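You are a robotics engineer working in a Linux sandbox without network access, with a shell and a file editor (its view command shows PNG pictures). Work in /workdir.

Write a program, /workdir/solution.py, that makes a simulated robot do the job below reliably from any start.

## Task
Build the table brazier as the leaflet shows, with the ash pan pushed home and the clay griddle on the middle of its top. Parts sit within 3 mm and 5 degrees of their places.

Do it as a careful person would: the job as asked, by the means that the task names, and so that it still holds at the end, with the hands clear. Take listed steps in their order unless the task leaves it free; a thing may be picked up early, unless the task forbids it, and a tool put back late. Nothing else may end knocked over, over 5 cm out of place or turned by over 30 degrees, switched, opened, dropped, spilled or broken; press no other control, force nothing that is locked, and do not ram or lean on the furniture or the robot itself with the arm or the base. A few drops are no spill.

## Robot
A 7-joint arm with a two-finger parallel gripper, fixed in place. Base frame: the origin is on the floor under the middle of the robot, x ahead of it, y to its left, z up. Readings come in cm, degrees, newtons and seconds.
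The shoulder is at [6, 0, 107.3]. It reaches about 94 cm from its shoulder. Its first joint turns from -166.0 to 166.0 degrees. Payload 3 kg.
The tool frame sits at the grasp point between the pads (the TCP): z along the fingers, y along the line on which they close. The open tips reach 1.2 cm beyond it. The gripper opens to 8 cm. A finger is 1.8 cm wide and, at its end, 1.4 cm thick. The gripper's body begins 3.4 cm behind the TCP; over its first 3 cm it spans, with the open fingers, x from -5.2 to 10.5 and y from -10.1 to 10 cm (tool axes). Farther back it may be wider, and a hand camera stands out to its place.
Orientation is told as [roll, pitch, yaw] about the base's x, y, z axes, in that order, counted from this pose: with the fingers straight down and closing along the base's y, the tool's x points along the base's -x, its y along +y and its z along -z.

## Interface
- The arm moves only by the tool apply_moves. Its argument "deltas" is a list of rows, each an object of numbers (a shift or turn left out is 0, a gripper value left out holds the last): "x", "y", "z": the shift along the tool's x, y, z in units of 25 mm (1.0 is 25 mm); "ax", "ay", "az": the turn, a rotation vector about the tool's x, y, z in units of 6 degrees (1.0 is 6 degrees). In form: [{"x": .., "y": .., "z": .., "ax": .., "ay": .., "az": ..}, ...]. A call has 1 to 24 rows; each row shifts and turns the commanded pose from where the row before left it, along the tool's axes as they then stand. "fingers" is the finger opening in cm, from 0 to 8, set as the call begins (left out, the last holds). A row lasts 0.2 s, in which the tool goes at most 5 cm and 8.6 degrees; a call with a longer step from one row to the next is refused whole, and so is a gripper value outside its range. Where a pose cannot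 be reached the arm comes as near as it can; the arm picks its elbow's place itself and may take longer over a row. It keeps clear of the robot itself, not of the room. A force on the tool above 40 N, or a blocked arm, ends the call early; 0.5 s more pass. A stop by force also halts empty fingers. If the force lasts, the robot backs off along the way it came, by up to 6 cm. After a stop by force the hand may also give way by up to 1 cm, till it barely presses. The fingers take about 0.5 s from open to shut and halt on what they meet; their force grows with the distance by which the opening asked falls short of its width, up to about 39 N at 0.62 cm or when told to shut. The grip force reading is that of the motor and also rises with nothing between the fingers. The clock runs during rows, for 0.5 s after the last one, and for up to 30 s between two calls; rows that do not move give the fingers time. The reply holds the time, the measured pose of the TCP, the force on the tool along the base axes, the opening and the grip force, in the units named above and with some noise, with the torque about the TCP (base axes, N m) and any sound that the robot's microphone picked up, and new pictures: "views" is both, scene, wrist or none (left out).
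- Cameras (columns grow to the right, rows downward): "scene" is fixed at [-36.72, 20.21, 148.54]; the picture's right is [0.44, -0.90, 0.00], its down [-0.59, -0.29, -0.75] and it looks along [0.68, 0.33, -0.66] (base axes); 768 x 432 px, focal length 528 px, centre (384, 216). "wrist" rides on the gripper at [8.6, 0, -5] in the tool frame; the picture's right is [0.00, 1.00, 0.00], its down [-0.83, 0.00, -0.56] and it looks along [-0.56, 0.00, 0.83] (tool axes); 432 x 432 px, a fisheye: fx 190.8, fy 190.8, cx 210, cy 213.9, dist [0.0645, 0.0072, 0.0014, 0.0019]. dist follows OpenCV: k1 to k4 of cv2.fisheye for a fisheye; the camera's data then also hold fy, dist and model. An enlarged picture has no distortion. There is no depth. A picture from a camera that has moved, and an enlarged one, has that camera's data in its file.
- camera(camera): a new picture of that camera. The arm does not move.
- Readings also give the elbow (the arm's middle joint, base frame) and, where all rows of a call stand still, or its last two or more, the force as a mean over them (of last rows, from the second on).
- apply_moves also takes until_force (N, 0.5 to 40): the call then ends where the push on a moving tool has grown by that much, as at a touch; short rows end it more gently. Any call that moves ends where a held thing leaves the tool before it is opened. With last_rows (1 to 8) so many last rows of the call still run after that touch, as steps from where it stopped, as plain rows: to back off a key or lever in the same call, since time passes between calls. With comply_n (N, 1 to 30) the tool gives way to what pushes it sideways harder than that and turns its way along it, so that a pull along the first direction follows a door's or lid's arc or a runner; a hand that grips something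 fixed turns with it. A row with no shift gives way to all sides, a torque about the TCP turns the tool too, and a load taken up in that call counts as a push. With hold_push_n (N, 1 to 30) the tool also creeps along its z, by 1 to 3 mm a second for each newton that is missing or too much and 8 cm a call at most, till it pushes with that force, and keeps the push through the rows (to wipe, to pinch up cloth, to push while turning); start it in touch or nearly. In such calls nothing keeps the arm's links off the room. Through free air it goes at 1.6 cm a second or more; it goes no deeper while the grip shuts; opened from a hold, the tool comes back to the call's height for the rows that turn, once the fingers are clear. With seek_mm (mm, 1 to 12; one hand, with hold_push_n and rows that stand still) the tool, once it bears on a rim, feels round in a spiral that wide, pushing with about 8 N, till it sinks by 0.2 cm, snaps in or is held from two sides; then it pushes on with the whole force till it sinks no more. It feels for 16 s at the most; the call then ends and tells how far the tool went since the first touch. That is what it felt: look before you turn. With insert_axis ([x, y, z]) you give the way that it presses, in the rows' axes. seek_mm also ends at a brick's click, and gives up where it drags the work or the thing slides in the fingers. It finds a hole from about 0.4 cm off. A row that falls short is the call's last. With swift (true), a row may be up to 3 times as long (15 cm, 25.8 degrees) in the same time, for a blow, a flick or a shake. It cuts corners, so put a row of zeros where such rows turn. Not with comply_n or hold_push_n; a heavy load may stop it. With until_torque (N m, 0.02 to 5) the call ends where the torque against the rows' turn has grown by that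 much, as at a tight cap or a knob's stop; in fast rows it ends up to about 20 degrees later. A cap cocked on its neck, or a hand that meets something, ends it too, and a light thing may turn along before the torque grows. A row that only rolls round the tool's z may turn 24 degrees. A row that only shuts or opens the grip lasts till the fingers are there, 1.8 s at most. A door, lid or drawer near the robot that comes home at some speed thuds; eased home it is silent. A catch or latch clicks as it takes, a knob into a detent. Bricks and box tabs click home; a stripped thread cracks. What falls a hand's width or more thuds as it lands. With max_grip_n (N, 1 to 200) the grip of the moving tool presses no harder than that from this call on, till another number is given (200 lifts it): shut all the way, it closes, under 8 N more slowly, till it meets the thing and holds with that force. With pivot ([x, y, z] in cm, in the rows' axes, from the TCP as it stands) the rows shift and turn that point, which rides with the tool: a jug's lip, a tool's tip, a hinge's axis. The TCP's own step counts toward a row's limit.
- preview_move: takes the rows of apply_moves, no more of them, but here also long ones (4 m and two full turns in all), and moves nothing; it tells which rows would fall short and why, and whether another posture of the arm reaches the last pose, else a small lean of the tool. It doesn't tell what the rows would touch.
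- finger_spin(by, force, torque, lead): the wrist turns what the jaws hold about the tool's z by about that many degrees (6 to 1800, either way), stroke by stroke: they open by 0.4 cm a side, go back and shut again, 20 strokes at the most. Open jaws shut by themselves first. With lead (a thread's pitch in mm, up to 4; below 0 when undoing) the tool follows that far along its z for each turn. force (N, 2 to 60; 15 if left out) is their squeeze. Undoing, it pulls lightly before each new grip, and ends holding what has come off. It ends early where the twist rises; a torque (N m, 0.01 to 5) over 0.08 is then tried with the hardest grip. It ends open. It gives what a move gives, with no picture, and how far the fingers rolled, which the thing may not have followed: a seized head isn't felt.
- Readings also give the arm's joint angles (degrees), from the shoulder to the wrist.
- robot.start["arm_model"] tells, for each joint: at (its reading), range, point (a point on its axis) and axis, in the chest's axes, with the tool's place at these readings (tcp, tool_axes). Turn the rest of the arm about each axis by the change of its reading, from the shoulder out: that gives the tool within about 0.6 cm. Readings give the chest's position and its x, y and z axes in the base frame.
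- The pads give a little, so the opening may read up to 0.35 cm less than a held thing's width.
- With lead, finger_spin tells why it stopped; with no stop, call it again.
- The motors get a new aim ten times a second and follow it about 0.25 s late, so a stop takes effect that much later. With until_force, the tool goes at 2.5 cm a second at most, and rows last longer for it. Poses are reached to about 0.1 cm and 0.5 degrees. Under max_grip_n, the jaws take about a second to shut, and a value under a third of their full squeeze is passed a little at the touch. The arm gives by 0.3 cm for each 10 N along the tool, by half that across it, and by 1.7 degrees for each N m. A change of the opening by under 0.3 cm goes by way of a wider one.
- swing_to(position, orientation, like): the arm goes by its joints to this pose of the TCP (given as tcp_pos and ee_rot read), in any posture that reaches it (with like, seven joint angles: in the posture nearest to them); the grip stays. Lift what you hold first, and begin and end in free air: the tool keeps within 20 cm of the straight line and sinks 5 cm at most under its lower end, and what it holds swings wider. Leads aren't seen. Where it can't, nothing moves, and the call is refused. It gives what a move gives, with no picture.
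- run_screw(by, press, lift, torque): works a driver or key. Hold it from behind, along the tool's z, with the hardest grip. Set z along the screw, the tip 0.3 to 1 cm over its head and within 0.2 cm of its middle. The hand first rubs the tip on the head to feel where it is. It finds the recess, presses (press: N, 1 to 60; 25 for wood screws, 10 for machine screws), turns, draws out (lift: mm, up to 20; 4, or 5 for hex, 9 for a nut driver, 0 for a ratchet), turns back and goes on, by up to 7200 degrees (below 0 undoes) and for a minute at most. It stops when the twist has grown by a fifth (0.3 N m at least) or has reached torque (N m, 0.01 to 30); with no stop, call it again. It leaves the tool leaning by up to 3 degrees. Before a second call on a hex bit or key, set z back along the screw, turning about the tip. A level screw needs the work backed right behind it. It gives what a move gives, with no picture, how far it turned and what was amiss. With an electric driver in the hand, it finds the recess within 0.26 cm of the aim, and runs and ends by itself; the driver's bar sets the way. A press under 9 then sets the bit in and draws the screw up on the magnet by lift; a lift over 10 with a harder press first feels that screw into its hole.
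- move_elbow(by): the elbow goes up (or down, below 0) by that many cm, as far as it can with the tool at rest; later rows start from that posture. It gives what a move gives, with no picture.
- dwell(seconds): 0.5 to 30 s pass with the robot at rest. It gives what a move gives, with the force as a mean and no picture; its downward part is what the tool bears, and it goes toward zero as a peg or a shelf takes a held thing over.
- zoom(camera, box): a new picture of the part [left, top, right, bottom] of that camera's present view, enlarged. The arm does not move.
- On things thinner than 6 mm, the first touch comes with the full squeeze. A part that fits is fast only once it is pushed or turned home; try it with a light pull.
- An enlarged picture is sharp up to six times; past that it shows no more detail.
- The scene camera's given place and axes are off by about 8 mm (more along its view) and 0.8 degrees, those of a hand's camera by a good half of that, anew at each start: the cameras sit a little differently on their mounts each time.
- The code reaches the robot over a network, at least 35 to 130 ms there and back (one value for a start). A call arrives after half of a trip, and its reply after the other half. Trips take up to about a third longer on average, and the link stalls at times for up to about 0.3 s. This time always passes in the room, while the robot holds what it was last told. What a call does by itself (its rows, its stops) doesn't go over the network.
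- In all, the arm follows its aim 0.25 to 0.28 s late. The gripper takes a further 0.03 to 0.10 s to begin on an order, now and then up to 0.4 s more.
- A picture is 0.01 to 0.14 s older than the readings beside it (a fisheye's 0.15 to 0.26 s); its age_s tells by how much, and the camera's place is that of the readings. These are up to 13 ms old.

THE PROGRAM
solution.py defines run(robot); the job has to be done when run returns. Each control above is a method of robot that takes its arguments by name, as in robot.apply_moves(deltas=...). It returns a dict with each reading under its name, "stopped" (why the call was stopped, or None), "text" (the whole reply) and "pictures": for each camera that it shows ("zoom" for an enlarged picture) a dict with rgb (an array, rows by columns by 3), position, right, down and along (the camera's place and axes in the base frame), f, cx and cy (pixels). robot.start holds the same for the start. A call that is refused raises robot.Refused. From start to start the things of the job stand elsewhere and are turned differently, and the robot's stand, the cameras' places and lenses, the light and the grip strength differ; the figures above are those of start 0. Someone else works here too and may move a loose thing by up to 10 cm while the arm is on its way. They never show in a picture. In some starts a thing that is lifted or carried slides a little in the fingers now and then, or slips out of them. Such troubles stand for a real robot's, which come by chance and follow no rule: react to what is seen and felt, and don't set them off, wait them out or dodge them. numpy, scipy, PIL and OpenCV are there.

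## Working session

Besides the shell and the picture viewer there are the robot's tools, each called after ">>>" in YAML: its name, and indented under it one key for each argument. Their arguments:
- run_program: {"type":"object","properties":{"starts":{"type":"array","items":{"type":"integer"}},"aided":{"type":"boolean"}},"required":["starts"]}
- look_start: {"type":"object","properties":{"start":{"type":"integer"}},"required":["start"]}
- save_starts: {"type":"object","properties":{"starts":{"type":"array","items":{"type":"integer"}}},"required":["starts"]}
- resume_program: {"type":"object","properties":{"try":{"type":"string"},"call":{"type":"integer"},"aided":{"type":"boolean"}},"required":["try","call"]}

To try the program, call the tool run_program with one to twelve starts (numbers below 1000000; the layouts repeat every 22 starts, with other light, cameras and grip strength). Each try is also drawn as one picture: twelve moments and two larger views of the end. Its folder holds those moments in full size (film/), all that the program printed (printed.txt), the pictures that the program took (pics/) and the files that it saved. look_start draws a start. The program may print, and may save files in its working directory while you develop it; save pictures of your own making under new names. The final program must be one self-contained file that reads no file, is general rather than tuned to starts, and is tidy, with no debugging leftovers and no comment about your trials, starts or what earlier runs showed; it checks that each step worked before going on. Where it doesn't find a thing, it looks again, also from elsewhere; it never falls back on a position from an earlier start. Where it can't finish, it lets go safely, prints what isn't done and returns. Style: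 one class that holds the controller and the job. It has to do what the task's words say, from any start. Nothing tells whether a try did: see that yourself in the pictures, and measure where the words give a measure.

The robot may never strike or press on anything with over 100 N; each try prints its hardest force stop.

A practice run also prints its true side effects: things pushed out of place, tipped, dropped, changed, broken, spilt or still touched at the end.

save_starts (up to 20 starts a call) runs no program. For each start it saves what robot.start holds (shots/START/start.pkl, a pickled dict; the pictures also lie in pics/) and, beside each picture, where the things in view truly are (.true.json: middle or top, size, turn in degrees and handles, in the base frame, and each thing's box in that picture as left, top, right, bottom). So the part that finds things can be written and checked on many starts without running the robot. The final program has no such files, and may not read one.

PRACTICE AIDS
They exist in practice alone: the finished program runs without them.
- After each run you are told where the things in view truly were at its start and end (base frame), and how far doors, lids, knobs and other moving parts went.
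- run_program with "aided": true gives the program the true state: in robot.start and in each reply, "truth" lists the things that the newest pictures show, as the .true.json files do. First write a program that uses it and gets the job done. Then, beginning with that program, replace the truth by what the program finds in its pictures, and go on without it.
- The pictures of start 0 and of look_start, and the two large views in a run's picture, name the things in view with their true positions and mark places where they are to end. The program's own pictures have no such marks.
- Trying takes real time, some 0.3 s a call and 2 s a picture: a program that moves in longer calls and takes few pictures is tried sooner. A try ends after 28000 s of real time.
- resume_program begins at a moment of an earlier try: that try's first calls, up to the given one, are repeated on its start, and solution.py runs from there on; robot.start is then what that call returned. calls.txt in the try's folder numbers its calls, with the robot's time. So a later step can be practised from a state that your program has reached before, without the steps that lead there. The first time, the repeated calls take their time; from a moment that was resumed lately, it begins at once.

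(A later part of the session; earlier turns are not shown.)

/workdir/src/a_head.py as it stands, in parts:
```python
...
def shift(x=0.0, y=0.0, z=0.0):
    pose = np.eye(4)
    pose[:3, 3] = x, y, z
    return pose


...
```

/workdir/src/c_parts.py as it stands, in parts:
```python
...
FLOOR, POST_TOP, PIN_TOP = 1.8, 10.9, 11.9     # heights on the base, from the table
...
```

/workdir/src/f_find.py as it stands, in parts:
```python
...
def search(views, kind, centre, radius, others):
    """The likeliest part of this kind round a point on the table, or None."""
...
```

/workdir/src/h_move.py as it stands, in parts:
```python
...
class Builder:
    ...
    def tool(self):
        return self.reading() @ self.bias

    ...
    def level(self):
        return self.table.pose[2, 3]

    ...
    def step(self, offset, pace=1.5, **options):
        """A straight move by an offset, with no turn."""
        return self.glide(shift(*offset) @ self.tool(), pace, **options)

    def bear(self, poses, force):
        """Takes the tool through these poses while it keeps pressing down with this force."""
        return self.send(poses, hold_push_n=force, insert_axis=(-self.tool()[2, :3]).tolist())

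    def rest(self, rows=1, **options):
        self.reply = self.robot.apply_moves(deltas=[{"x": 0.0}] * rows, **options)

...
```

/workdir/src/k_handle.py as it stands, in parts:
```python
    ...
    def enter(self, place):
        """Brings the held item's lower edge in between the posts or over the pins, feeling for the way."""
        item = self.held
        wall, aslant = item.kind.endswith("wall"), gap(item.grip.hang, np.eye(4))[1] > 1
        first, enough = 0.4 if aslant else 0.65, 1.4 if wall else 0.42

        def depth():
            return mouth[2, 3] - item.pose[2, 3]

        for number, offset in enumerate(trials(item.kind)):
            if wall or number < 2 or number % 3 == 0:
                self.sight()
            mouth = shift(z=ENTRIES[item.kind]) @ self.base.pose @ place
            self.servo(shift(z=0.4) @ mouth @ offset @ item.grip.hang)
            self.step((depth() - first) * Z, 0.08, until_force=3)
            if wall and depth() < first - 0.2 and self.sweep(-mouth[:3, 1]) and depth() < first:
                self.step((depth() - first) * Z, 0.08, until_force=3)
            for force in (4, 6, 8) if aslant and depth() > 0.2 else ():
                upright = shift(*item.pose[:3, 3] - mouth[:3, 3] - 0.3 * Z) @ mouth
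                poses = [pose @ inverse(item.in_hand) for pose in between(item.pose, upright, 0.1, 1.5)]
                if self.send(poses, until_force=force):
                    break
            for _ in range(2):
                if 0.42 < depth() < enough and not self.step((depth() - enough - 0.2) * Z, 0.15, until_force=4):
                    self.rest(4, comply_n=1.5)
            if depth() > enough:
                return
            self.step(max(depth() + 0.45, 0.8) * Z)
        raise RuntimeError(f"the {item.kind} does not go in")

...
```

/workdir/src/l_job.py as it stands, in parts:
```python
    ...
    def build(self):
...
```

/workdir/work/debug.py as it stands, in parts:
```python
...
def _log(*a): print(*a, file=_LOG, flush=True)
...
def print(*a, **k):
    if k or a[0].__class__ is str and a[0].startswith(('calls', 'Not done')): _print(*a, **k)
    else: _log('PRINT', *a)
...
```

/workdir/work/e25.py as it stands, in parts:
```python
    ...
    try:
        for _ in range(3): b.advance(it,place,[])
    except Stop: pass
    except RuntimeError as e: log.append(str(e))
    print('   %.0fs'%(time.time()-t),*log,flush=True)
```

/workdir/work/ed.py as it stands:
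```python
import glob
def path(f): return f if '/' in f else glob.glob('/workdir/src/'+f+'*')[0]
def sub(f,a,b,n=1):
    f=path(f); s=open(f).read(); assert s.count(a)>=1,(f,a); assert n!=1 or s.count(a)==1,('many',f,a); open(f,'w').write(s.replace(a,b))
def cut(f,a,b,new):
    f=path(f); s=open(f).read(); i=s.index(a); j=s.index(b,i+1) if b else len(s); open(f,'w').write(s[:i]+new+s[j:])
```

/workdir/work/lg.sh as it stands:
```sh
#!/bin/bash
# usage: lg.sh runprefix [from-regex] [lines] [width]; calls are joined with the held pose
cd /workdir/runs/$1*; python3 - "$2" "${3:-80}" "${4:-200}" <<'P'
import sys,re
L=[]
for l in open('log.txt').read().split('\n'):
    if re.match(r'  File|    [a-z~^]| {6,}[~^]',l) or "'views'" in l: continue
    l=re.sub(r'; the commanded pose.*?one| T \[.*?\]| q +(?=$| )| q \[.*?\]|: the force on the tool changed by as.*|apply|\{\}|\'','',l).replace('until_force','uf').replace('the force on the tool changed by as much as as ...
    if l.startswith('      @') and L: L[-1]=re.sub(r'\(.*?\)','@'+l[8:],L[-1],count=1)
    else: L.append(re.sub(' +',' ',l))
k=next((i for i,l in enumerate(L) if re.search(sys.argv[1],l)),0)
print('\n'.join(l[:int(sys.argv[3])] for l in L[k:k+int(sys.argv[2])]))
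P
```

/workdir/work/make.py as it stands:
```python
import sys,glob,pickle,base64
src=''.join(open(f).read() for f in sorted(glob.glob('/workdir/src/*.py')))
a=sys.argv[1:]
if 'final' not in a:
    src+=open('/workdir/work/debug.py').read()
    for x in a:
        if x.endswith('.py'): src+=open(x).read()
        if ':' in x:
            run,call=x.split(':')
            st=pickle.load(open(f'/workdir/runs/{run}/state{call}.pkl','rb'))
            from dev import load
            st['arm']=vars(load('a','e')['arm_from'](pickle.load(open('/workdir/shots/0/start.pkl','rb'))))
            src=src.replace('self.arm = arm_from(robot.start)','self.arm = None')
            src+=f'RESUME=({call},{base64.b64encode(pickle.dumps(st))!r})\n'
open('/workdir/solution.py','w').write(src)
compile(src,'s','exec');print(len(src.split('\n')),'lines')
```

```bash
cd /workdir; work/lg.sh 041_start409 'TAKE draught' 90 128 | grep -v "^ BASE" | sed 's/insert_axis: \[[^]]*\]//; s/base ([^)]*)//' | sed -n 7,62p
```

```text
 #135 t262.6 7 {uf: 15} @(19.82 -13.92 3.88 | -0.1 -0.0 -2.6) F [0.2, 0.8, -1.1] w 0.23 40.4 
 #136 t266.8 17 (-0.17 -6.61 18.61 | -0.1 -0.2 -179.9) F [-0.3, 0.3, -0.1] w 0.23 39.6 
SIGHT draught wall  item (-0.16 -6.66 11.80 | -0.0 -0.4 0.2) from grip (-0.13 -0.01 0.23 
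 #140 t270.6 2 {uf: 6} @(0.13 -6.55 11.34 | -0.0 -0.3 0.2) F [-0.6, 0.3, -1.7] w 0.23 39.8
 #141 t273.0 14 {uf: 3} @(0.16 -6.65 10.85 | -0.0 -0.4 0.2) F [-0.1, 0.1, -2.8] w 0.23 39.9 STOP 9
 #142 t274.2 3 {hold_push_n: 2, } (0.15 -6.70 1
 #143 t275.3 3 {hold_push_n: 2, } (0.15 -6.76 17.
 #144 t276.5 3 {hold_push_n: 2, } (0.17 -6.84 17.6
 #145 t277.7 3 {hold_push_n: 2, } (0.17 -6.87 17.65 |
SWEEP False (0.10 -6.80 10.78 | 0.6 0.1 0.7)
 #146 t278.4 1 @(0.23 -7.12 11.46 | -0.2 -0.1 0.2) F [0.5, -0.1, -2.1] w 0.23 40.0
SIGHT draught wall  item (0.23 -7.09 11.48 | -0.1 0.1 0.2) from grip (-0.15 -0.02 0.24 
 #150 t280.9 2 {uf: 6} @(-0.10 -6.41 11.40 | -0.1 0.1 0.2) F [0.9, -0.2, -1.9] w 0.23 40.1
 #151 t283.4 15 {uf: 3} @(-0.13 -6.41 10.83 | -0.1 -0.1 0.2) F [0.1, -0.4, 0.6] w 0.23 39.6 STOP 10
 #152 t284.6 3 {hold_push_n: 2, } (-0.02 -6.39 1
 #153 t285.7 3 {hold_push_n: 2, } (0.03 -6.62 17.6
 #154 t286.9 3 {hold_push_n: 2, } (-0.05 -6.61 17.43
SWEEP True (-0.19 -6.62 10.53 | 0.1 0.3 0.2)
 #155 t288.3 4 {uf: 3} @(-0.23 -6.64 10.37 | 0.2 0.3 0.1) F [0.2, 0.7, -2.0] w 0.23 40.5
 #156 t290.2 8 {uf: 4} @(-0.11 -6.63 9.79 | 0.3 -0.1 0.0) F [0.6, -0.2, -0.9] w 0.23 40.1 STOP 7
 #157 t291.6 4 {comply_n: 1.5} (-0.02 -6.65 16.69 | -0.3 -0.3 -180.0) F [1.35, 2.14, -1.4] w 0.23 39.6
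 #158 t292.8 4 {uf: 4} @(-0.12 -6.66 9.67 | -0.1 -0.4 0.0) F [2.6, 0.6, -1.9] w 0.23 39.5 STOP 3
 #159 t294.2 4 {comply_n: 1.5} (-0.07 -6.65 16.57 | -0.2 0.1 -180.0) F [3.78, 1.04, -1.21] w 0.23 40.0
 #160 t295.1 2 @(-0.31 -6.76 11.38 | -0.1 -0.1 -0.1) F [-0.1, 0.2, -2.0] w 0.23 40.3
SIGHT draught wall  item (-0.31 -6.70 11.42 | -0.1 -0.4 -0.1) from grip (-0.14 -0.01 0.23 
 #164 t301.8 2 {uf: 6} @(0.04 -6.45 11.22 | 0.1 0.0 -0.1) F [0.9, -0.2, -2.0] w 0.23 40.4
 #165 t302.5 1 {uf: 6} @(0.03 -6.56 11.28 | 0.1 0.0 -0.1) F [-0.4, -0.6, -1.6] w 0.23 40.3
 #166 t303.3 1 {uf: 6} @(0.03 -6.49 11.31 | 0.0 0.1 -0.1) F [-0.2, 0.1, -1.3] w 0.23 39.9
 #167 t305.4 14 {uf: 3} @(0.15 -6.44 10.87 | 0.1 -0.1 -0.1) F [-0.2, 1.3, -0.1] w 0.23 40.0 STOP 8
 #168 t306.6 3 {hold_push_n: 2, } (0.25 -6.66 17.7
 #169 t307.7 3 {hold_push_n: 2, } (0.20 -6.69 17.5
SWEEP True (0.10 -6.64 10.63 | 0.3 0.0 -0.1)
 #170 t308.8 5 {uf: 3} @(0.15 -6.65 10.54 | 0.5 0.0 -0.1) F [0.0, 0.0, -1.1] w 0.23 39.6 STOP 3
 #171 t309.6 1 @(0.15 -6.72 11.34 | -0.1 0.2 -0.1) F [0.3, -0.4, -1.1] w 0.23 40.0
SIGHT draught wall  item (0.18 -6.72 11.38 | 0.1 0.4 0.0) from grip (-0.14 -0.01 0.23 | 
 #175 t311.8 1 {uf: 6} @(0.20 -6.51 11.25 | -0.1 -0.0 0.0) F [-0.6, -1.2, -0.8] w 0.23 40.0
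 #176 t312.5 1 {uf: 6} @(0.24 -6.41 11.30 | -0.1 -0.0 0.0) F [0.1, -0.9, -1.9] w 0.23 40.1
 #177 t314.4 14 {uf: 3} @(0.29 -6.44 10.90 | -0.1 -0.1 0.0) F [0.9, -0.4, -0.5] w 0.23 39.7 STOP 7
 #178 t315.6 3 {hold_push_n: 2, } (0.33 -6.51 17.
 #179 t316.8 3 {hold_push_n: 2, } (0.38 -6.66 17.
 #180 t317.9 3 {hold_push_n: 2, } (0.36 -6.70 17.5
SWEEP True (0.26 -6.69 10.71 | 0.1 -0.1 0.0)
 #181 t319.1 6 {uf: 3} @(0.26 -6.67 10.71 | 0.2 -0.1 0.1) F [0.9, 0.4, 1.3] w 0.23 40.1 STOP 3
 #182 t319.8 1 @(0.15 -6.67 11.40 | 0.1 -0.1 0.0) F [1.0, 0.3, -1.0] w 0.23 40.2
SIGHT draught wall  item (0.17 -6.66 11.40 | 0.1 -0.2 0.1) from grip (-0.15 -0.01 0.24 | 
 #186 t322.5 2 {uf: 6} @(-0.14 -6.53 11.43 | 0.1 -0.2 0.2) F [-0.7, -0.5, -1.2] w 0.23 39.9
 #187 t323.3 1 {uf: 6} @(-0.26 -6.41 11.30 | 0.1 -0.2 0.2) F [-0.2, 0.1, -1.6] w 0.23 40.2
 #188 t325.8 14 {uf: 3} @(-0.28 -6.28 10.86 | 0.1 0.0 0.2) F [-2.8, 0.1, 0.4] w 0.23 40.2 STOP 10
 #189 t326.9 3 {hold_push_n: 2, } (-0.15 -6.52 17.
 #190 t328.1 3 {hold_push_n: 2, } (-0.20 -6.60 17.
 #191 t329.3 3 {hold_push_n: 2, } (-0.18 -6.68 17.
SWEEP True (-0.26 -6.66 10.60 | 0.3 -0.2 0.1)
 #192 t330.4 5 {uf: 3} @(-0.22 -6.67 10.52 | 0.2 -0.2 0.1) F [-0.2, 0.4, -1.6] w 0.23 39.5 STOP 3
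 #193 t331.2 1 @(-0.21 -6.66 11.40 | 0.1 -0.2 0.1) F [0.5, -0.3, -2.1] w 0.23 39.8
SIGHT draught wall  item (-0.25 -6.66 11.37 | 0.1 -0.5 0.0) from grip (-0.14 -0.01 0.27 |
 #197 t339.2 2 {uf: 6} @(0.01 -6.26 11.37 | -0.1 0.2 0.0) F [0.3, -0.2, -0.9] w 0.23 40.4
```

```bash
cd /workdir; work/lg.sh 039 'SWEEP.*comply' 6 330 | sed 's/insert_axis: \[[^]]*\]//'; grep -c . runs/039*/log.txt; python3 - <<'P'
import glob,re
# outcome of the first trial at each wall in 041: where the wall was at the end of the descent, and where it sat at the end
for d in sorted(glob.glob('/workdir/runs/041*')):
    L=open(d+'/log.txt').read().split('\n');o=[]
    for i,l in enumerate(L):
        if l.startswith('SWEEP'):
            m=re.search(r'\((\S+) (\S+) (\S+) \| \S+ \S+ (\S+)\)',l); x,y,z,yaw=map(float,m.groups())
            if abs(x)>4: x,y=y,x
            nxt=next((k for k in L[i+1:i+22] if k.startswith(('SIGHT','ROUND','RAISE'))),'ROUND')
            o.append('%s(%.2f %.2f %.1f)%s'%(l.split()[1][0],x,abs(y),z,'' if nxt.startswith('ROUND') else '!'))
    print(d[-3:],*o)
P
```

```text
SWEEP 0.2 {hold_push_n: 1.5, comply_n: 2}
 #57 t84.2 10 {hold_push_n: 1.5, comply_n: 2, } @(-0.04 6.46 10.61 | 0.6 0.2 0.2) F [0.1, 2.3, -1.8] w 0.21 39.3 
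17, -0.04, 0.0] grip_width: 0.21 grasp_force: 39.3 joint angles: [63.8, 27.9, 6.6, 101.1, -3.6, 50.8, 71.9] elbow: [15.12, 20.3, 131.47] joints allow a turn about the tools z of: [50.0, -310.0] chest position: [0.0, 0.01, 107.3] chest axes: [[1.0, 0.0, 0.0], [0.0, 1.0, -0.0001], [0.0, 0.0001, 1.0]]
 #58 t86.0 6 {uf: 4} @(-0.03 6.49 9.85 | 0.6 0.2 0.2) F [-0.5, 2.7, -2.0] w 0.21 38.5
 #59 t87.8 5 @(-0.06 6.35 11.51 | 0.2 0.2 0.1) F [-0.4, -0.7, -2.1] w 0.21 39.5
 BASE (0.02 -0.00 -0.00 | 0.0 0.0 0.1) 0.80/954
128
400 T(0.05 6.44 10.8)! T(-0.09 6.47 10.7) T(-0.06 6.33 10.6) T(-0.03 6.38 10.7)
401 T(0.01 6.59 10.6)
402 T(-0.01 6.48 10.7) T(0.09 6.58 10.8) T(-0.04 6.69 10.6)
403 T(-0.04 6.48 10.5) F(-0.02 6.10 10.9)! F(0.00 6.40 10.9)! T(-0.03 6.24 10.5)
404 T(0.10 6.72 10.5)
405 T(-0.04 6.53 11.0) T(-0.10 6.58 10.6)
406 T(-0.04 6.74 10.5) T(-0.02 6.53 10.6) T(0.08 6.50 10.5)! T(0.00 6.50 10.5)
407 T(-0.02 6.54 10.7)
408 T(-0.00 6.50 10.5) T(-0.07 6.23 10.6) T(-0.01 6.66 10.7)
409 T(-0.01 6.49 10.7) T(0.09 6.59 10.6) F(-0.13 6.45 10.5) F(0.10 6.80 10.8)! T(-0.19 6.62 10.5)! T(0.10 6.64 10.6)! T(0.26 6.69 10.7)! T(-0.26 6.66 10.6)! T(-0.10 6.62 10.8)
410 T(-0.00 6.39 10.7)
411 T(-0.06 6.51 10.4)! T(0.03 6.53 10.5)
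```

```bash
cd /workdir/work; python3 - <<'P'
from ed import *
sub('k','''            for _ in range(2):
                if 0.42 < depth() < enough and not self.step((depth() - enough - 0.2) * Z, 0.15, until_force=4):
                    self.rest(4, comply_n=1.5)
''','''            for _ in range(3):
                if wall and 0.15 < depth() < enough and not self.step((depth() - enough - 0.2) * Z, 0.15, until_force=4):
                    self.bear([self.tool()] * 4, 4, comply_n=1.5)
''')
sub('h','''    def bear(self, poses, force):''','''    def bear(self, poses, force, **options):''')
sub('h','''insert_axis=(-self.tool()[2, :3]).tolist())''','''insert_axis=(-self.tool()[2, :3]).tolist(), **options)''')
P
cat > xenter.py <<'P'
class _Stop(BaseException): pass
def EXPERIMENT(b):
    real = b.enter
    def enter(place):
        global trials
        item = b.held
        for off in ((0.25, 0.05), (-0.25, 0.05), (0.4, 0.2), (-0.4, 0.2), (0.15, 0.2), (-0.15, 0.2)):
            trials = lambda kind: [shift(*off)]
            _log('TRIAL', off)
            try: real(place); _log('TRIAL OK')
            except RuntimeError as e: _log('TRIAL', e)
            b.step((b.level() + POST_TOP + 0.6 - item.pose[2, 3]) * Z, 0.4)
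        raise _Stop
    b.enter = enter
    try: b.build()
    except _Stop: pass
P
python3 make.py 041_start409:125 xenter.py
```

```text
2151 lines
```

>>> resume_program:
  try: "041_start409"
  call: 125

```text
start 409: the program ran to its end; ended at 381 s after 97 calls; force stops 0; side effects: br mouth is still touched; picture: runs/045_start409/film.png
truly, at the start (base frame, cm): pierced wall middle [48.6, 39.4, 79.3], turned -3.0 degrees; handle wall middle [48.8, 42.6, 79.3], turned -3.0 degrees; handle wall middle [49.0, 47.2, 79.3], turned -3.0 degrees; draught wall middle [48.5, 36.1, 79.3], turned -3.0 degrees; ash pan middle [64.9, 47.0, 75.7], turned -8.0 degrees; fire grate middle [48.1, 60.4, 75.5], turned 82.0 degrees; pot frame middle [6.0, 62.5, 75.0], turned 0.0 degrees; clay griddle middle [8.0, 44.0, 75.5], turned 20.0 degrees; wall rack middle [48.8, 42.2, 75.1], turned -3.0 degrees
truly, at the end (base frame, cm): pierced wall middle [28.6, 57.0, 80.3], turned 0.0 degrees; handle wall middle [35.3, 50.5, 80.3], turned -90.0 degrees; handle wall middle [21.9, 50.4, 80.3], turned 90.0 degrees; draught wall middle [28.5, 43.7, 90.1], turned 0.0 degrees; ash pan middle [64.9, 47.0, 75.7], turned -8.0 degrees; fire grate middle [48.1, 60.4, 75.5], turned 82.0 degrees; pot frame middle [6.0, 62.5, 75.0], turned 0.0 degrees; clay griddle middle [8.0, 44.0, 75.5], turned 20.0 degrees; brazier base middle [28.6, 49.1, 79.9], turned 0.0 degrees; wall rack middle [48.8, 42.5, 75.1], turned -2.0 degrees; brazier leaflet middle [31.5, 80.4, 87.3], turned 0.0 degrees
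calls 222 t 381.1 real 127 cpu 21
```

```bash
cd /workdir; sed -i "s/    l=re.sub(r'; the commanded/    l=re.sub(r'insert_axis.: \\\\[.*?\\\\]','',l); l=re.sub(r'; the commanded/" work/lg.sh; work/lg.sh 045 'TRIAL' 120 128 | grep -v "^SIGHT\|uf: 6\|hold_push_n: 2" | sed 's/ t[0-9.]* / /; s/ w 0.*[0-9] *STOP/ STOP/; s/ w 0.2.*//'
```

```text
TRIAL (0.25, 0.05)
 BASE (-0.03 0.07 -0.04 | 0.0 -0.0 0.0) 0.66/1468
 #143 15 {uf: 3} @(0.29 -6.60 10.64 | 0.0 -0.3 0.2) F [-0.2, -0.9, -0.1] STOP 11
SWEEP False (0.28 -6.85 10.66 | 0.9 -0.3 0.8)
 #148 10 {uf: 4} @(0.32 -6.78 10.72 | 0.7 -0.2 0.7) F [-2.2, 3.8, 1.0] STOP 3
 #149 4 {hold_push_n: 4, , comply_n: 1.5} (0.24 -6.78 17.51 | -0.3 0.1 -179.5) F [-0.08, 3.37, 1.94]
 #150 10 {uf: 4} @(0.30 -6.73 10.66 | 0.4 -0.4 0.6) F [1.6, 3.1, -0.3] STOP 3
 #151 4 {hold_push_n: 4, , comply_n: 1.5} (0.24 -6.74 17.50 | -0.2 0.1 -179.6) F [0.14, 2.02, 2.39]
 #152 9 {uf: 4} @(0.30 -6.69 10.66 | 0.3 -0.4 0.5) F [0.5, 1.4, 0.6] STOP 3
 #153 4 {hold_push_n: 4, , comply_n: 1.5} (0.24 -6.75 17.50 | -0.4 0.1 -179.5) F [0.57, 1.0, 1.95]
 #154 1 @(0.17 -6.87 11.38 | -0.2 -0.2 0.5) F [0.0, 0.1, -0.9]
RAISE in enter the draught wall does not go in
TRIAL the draught wall does not go in
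 #155 1 @(0.24 -6.78 11.50 | -0.1 -0.2 0.4) F [1.1, 0.1, -2.3]
TRIAL (-0.25, 0.05)
 BASE (-0.02 0.01 -0.02 | -0.0 -0.0 -0.1) 0.69/1444
 #161 14 {uf: 3} @(-0.11 -6.62 10.28 | -0.2 -0.2 0.1) F [0.2, 0.3, -2.2] STOP 14
 #162 7 {uf: 4} @(-0.10 -6.64 10.26 | -0.1 -0.2 -0.0) F [1.0, -0.2, -0.6] STOP 3
 #163 4 {hold_push_n: 4, , comply_n: 1.5} (-0.08 -6.58 16.62 | -0.0 -0.1 -179.9) F [0.51, 0.13, -1.01]
 #164 4 {uf: 4} @(-0.10 -6.66 9.30 | -0.0 -0.3 -0.0) F [0.4, 2.0, -1.9]
TRIAL OK
 #165 6 @(-0.06 -6.70 11.58 | -0.2 -0.2 -0.0) F [0.3, -0.1, -2.5]
TRIAL (0.4, 0.2)
 BASE (0.04 -0.01 -0.02 | -0.0 0.0 0.1) 0.64/1464
 #170 14 {uf: 3} @(0.43 -6.35 10.86 | -0.1 -0.2 -0.1) F [-0.2, 0.9, 0.8] STOP 9
SWEEP True (0.25 -6.66 10.68 | -0.1 -0.0 0.0)
 #173 6 {uf: 3} @(0.21 -6.65 10.63 | -0.0 0.1 -0.1) F [-1.6, 0.8, -0.7] STOP 4
 #174 9 {uf: 4} @(0.21 -6.61 10.61 | -0.1 -0.0 0.0) F [-1.6, 0.1, 0.2] STOP 3
 #175 4 {hold_push_n: 4, , comply_n: 1.5} (0.12 -6.56 17.31 | -0.0 -0.1 179.9) F [-2.41, 0.17, 0.93]
 #176 8 {uf: 4} @(0.04 -6.60 10.25 | -0.2 0.3 -0.1) F [-4.5, -0.5, 0.4] STOP 3
 #177 4 {hold_push_n: 4, , comply_n: 1.5} (0.03 -6.57 16.69 | -0.0 -0.2 179.9) F [-1.86, 0.21, -1.03]
 #178 4 {uf: 4} @(0.02 -6.65 9.47 | -0.1 -0.1 -0.1) F [0.9, 0.2, -1.1]
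TRIAL OK
 #179 6 @(0.01 -6.67 11.41 | -0.1 -0.1 -0.1) F [0.1, 0.3, -1.9]
TRIAL (-0.4, 0.2)
 BASE (-0.00 0.02 -0.01 | -0.0 -0.0 -0.0) 0.71/1446
 #184 15 {uf: 3} @(-0.35 -6.37 10.83 | -0.1 -0.2 0.0) F [0.1, 0.5, -0.2] STOP 10
SWEEP True (-0.28 -6.66 10.59 | -0.0 -0.4 0.0)
 #188 5 {uf: 3} @(-0.20 -6.64 10.49 | -0.0 -0.4 0.0) F [0.3, -0.9, -0.3] STOP 4
 #189 8 {uf: 4} @(-0.19 -6.62 10.48 | 0.1 -0.6 -0.1) F [2.7, 0.5, -0.1] STOP 3
 #190 4 {hold_push_n: 4, , comply_n: 1.5} (-0.18 -6.59 17.22 | -0.0 0.1 180.0) F [3.09, -0.14, 0.75]
 #191 7 {uf: 4} @(-0.07 -6.56 10.14 | -0.0 -0.6 0.0) F [3.9, 0.1, -0.9] STOP 4
 #192 4 {hold_push_n: 4, , comply_n: 1.5} (-0.13 -6.58 16.59 | -0.1 -0.0 180.0) F [1.7, 0.13, -1.16]
 #193 3 {uf: 4} @(-0.10 -6.63 9.27 | -0.0 -0.5 -0.1) F [2.5, -0.4, -1.2]
TRIAL OK
 #194 6 @(-0.17 -6.66 11.77 | -0.1 -0.4 0.0) F [0.1, -1.1, -0.9]
TRIAL (0.15, 0.2)
 BASE (-0.01 0.00 -0.02 | -0.0 -0.0 0.0) 0.65/1512
 #199 14 {uf: 3} @(0.19 -6.47 10.87 | -0.0 -0.3 -0.1) F [0.0, -0.6, 0.4] STOP 8
SWEEP True (0.14 -6.66 10.60 | -0.0 -0.2 -0.1)
 #202 5 {uf: 3} @(0.09 -6.66 10.42 | -0.0 -0.2 -0.1) F [-2.0, 0.2, -0.4] STOP 5
 #203 8 {uf: 4} @(0.08 -6.67 10.41 | 0.1 -0.1 -0.1) F [-2.8, 1.7, 1.2] STOP 3
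 #204 4 {hold_push_n: 4, , comply_n: 1.5} (0.02 -6.68 17.01 | -0.2 -0.1 180.0) F [-1.78, 1.22, 0.2]
 #205 6 {uf: 4} @(0.04 -6.72 10.08 | 0.1 -0.2 -0.1) F [-1.2, 1.4, -1.5] STOP 3
 #206 4 {hold_push_n: 4, , comply_n: 1.5} (0.03 -6.68 16.58 | -0.1 -0.0 180.0) F [-0.81, 1.48, -1.14]
 #207 3 {uf: 4} @(0.04 -6.69 9.35 | 0.1 -0.2 -0.1) F [0.2, 1.7, -2.7] STOP 3
 #208 4 {hold_push_n: 4, , comply_n: 1.5} (0.03 -6.66 15.78 | -0.1 -0.0 180.0) F [-0.88, 1.44, -1.09]
TRIAL OK
 #209 7 @(0.14 -6.77 11.55 | -0.0 -0.2 -0.2) F [0.3, 0.2, -1.8]
TRIAL (-0.15, 0.2)
 BASE (-0.04 -0.01 -0.00 | -0.0 -0.0 -0.1) 0.69/1444
 #214 15 {uf: 3} @(-0.10 -6.33 10.85 | -0.0 -0.3 -0.0) F [0.8, 0.0, 0.1] STOP 11
SWEEP True (-0.08 -6.67 10.49 | 0.1 -0.2 -0.0)
 #218 3 {uf: 3} @(-0.13 -6.69 10.34 | 0.3 -0.3 -0.0) F [1.5, 2.8, -0.9] STOP 3
 #219 7 {uf: 4} @(-0.10 -6.66 10.09 | -0.0 -0.3 -0.0) F [0.2, 0.1, -2.1] STOP 5
 #220 4 {hold_push_n: 4, , comply_n: 1.5} (-0.09 -6.67 16.56 | -0.2 -0.0 -180.0) F [1.02, 1.45, -0.78]
 #221 3 {uf: 4} @(-0.10 -6.65 9.34 | -0.0 -0.3 -0.0) F [1.4, 0.2, -1.3]
TRIAL OK
 #222 6 @(-0.14 -6.67 11.58 | -0.0 -0.2 -0.0) F [-0.1, 0.0, -1.6]
```

```bash
cd /workdir; ls; ls work | head -100; wc -l src/*; cat work/make.py
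```

```text
pics
runs
shots
solution.py
src
start0
work
a1.py
a2.py
a3.py
a4.py
a5.py
a6.py
cal004.pkl
cal006.pkl
cols.py
crops.py
debug.py
det.py
det2.py
dev.py
dr.sh
e1.py
e10.py
e11.py
e12.py
e13.py
e14.py
e15.py
e16.py
e17.py
e18.py
e19.py
e2.py
e20.py
e21.py
e22.py
e23.py
e24.py
e25.py
e26.py
e27.py
e3.py
e4.py
e5.py
e6.py
e7.py
e8.py
e9.py
ed.py
fg.py
found0.pkl
found10.pkl
found13.pkl
found14.pkl
found18.pkl
found2.pkl
found20.pkl
found21.pkl
found3.pkl
found4.pkl
found6.pkl
found8.pkl
g1.py
g2.py
g3.py
g4.py
geo.py
gs.py
hl.sh
hs.py
layouts.py
lens.pkl
lg.sh
lib0.py
m1.png
make.py
mont.py
o1.txt
o2.txt
off.py
off2.py
ov0.png
ov10.png
ov13.png
ov14.png
ov18.png
ov2.png
ov20.png
ov21.png
ov3.png
ov4.png
ov6.png
ov8.png
p1.py
p2.py
p3.py
p4.py
p5.py
sg.py
sg2.py
sg3.py
show.py
show.sh
show2.py
sm.sh
src_bak1
    76 src/a_head.py
    69 src/b_shape.py
   117 src/c_parts.py
   316 src/d_vision.py
   111 src/e_arm.py
   273 src/f_find.py
   233 src/g_plan.py
   171 src/h_move.py
   229 src/i_look.py
   118 src/j_plan.py
   203 src/k_handle.py
   101 src/l_job.py
  2017 total
import sys,glob,pickle,base64
src=''.join(open(f).read() for f in sorted(glob.glob('/workdir/src/*.py')))
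a=sys.argv[1:]
if 'final' not in a:
    src+=open('/workdir/work/debug.py').read()
    for x in a:
        if x.endswith('.py'): src+=open(x).read()
        if ':' in x:
            run,call=x.split(':')
            st=pickle.load(open(f'/workdir/runs/{run}/state{call}.pkl','rb'))
            from dev import load
            st['arm']=vars(load('a','e')['arm_from'](pickle.load(open('/workdir/shots/0/start.pkl','rb'))))
            src=src.replace('self.arm = arm_from(robot.start)','self.arm = None')
            src+=f'RESUME=({call},{base64.b64encode(pickle.dumps(st))!r})\n'
open('/workdir/solution.py','w').write(src)
compile(src,'s','exec');print(len(src.split('\n')),'lines')
```

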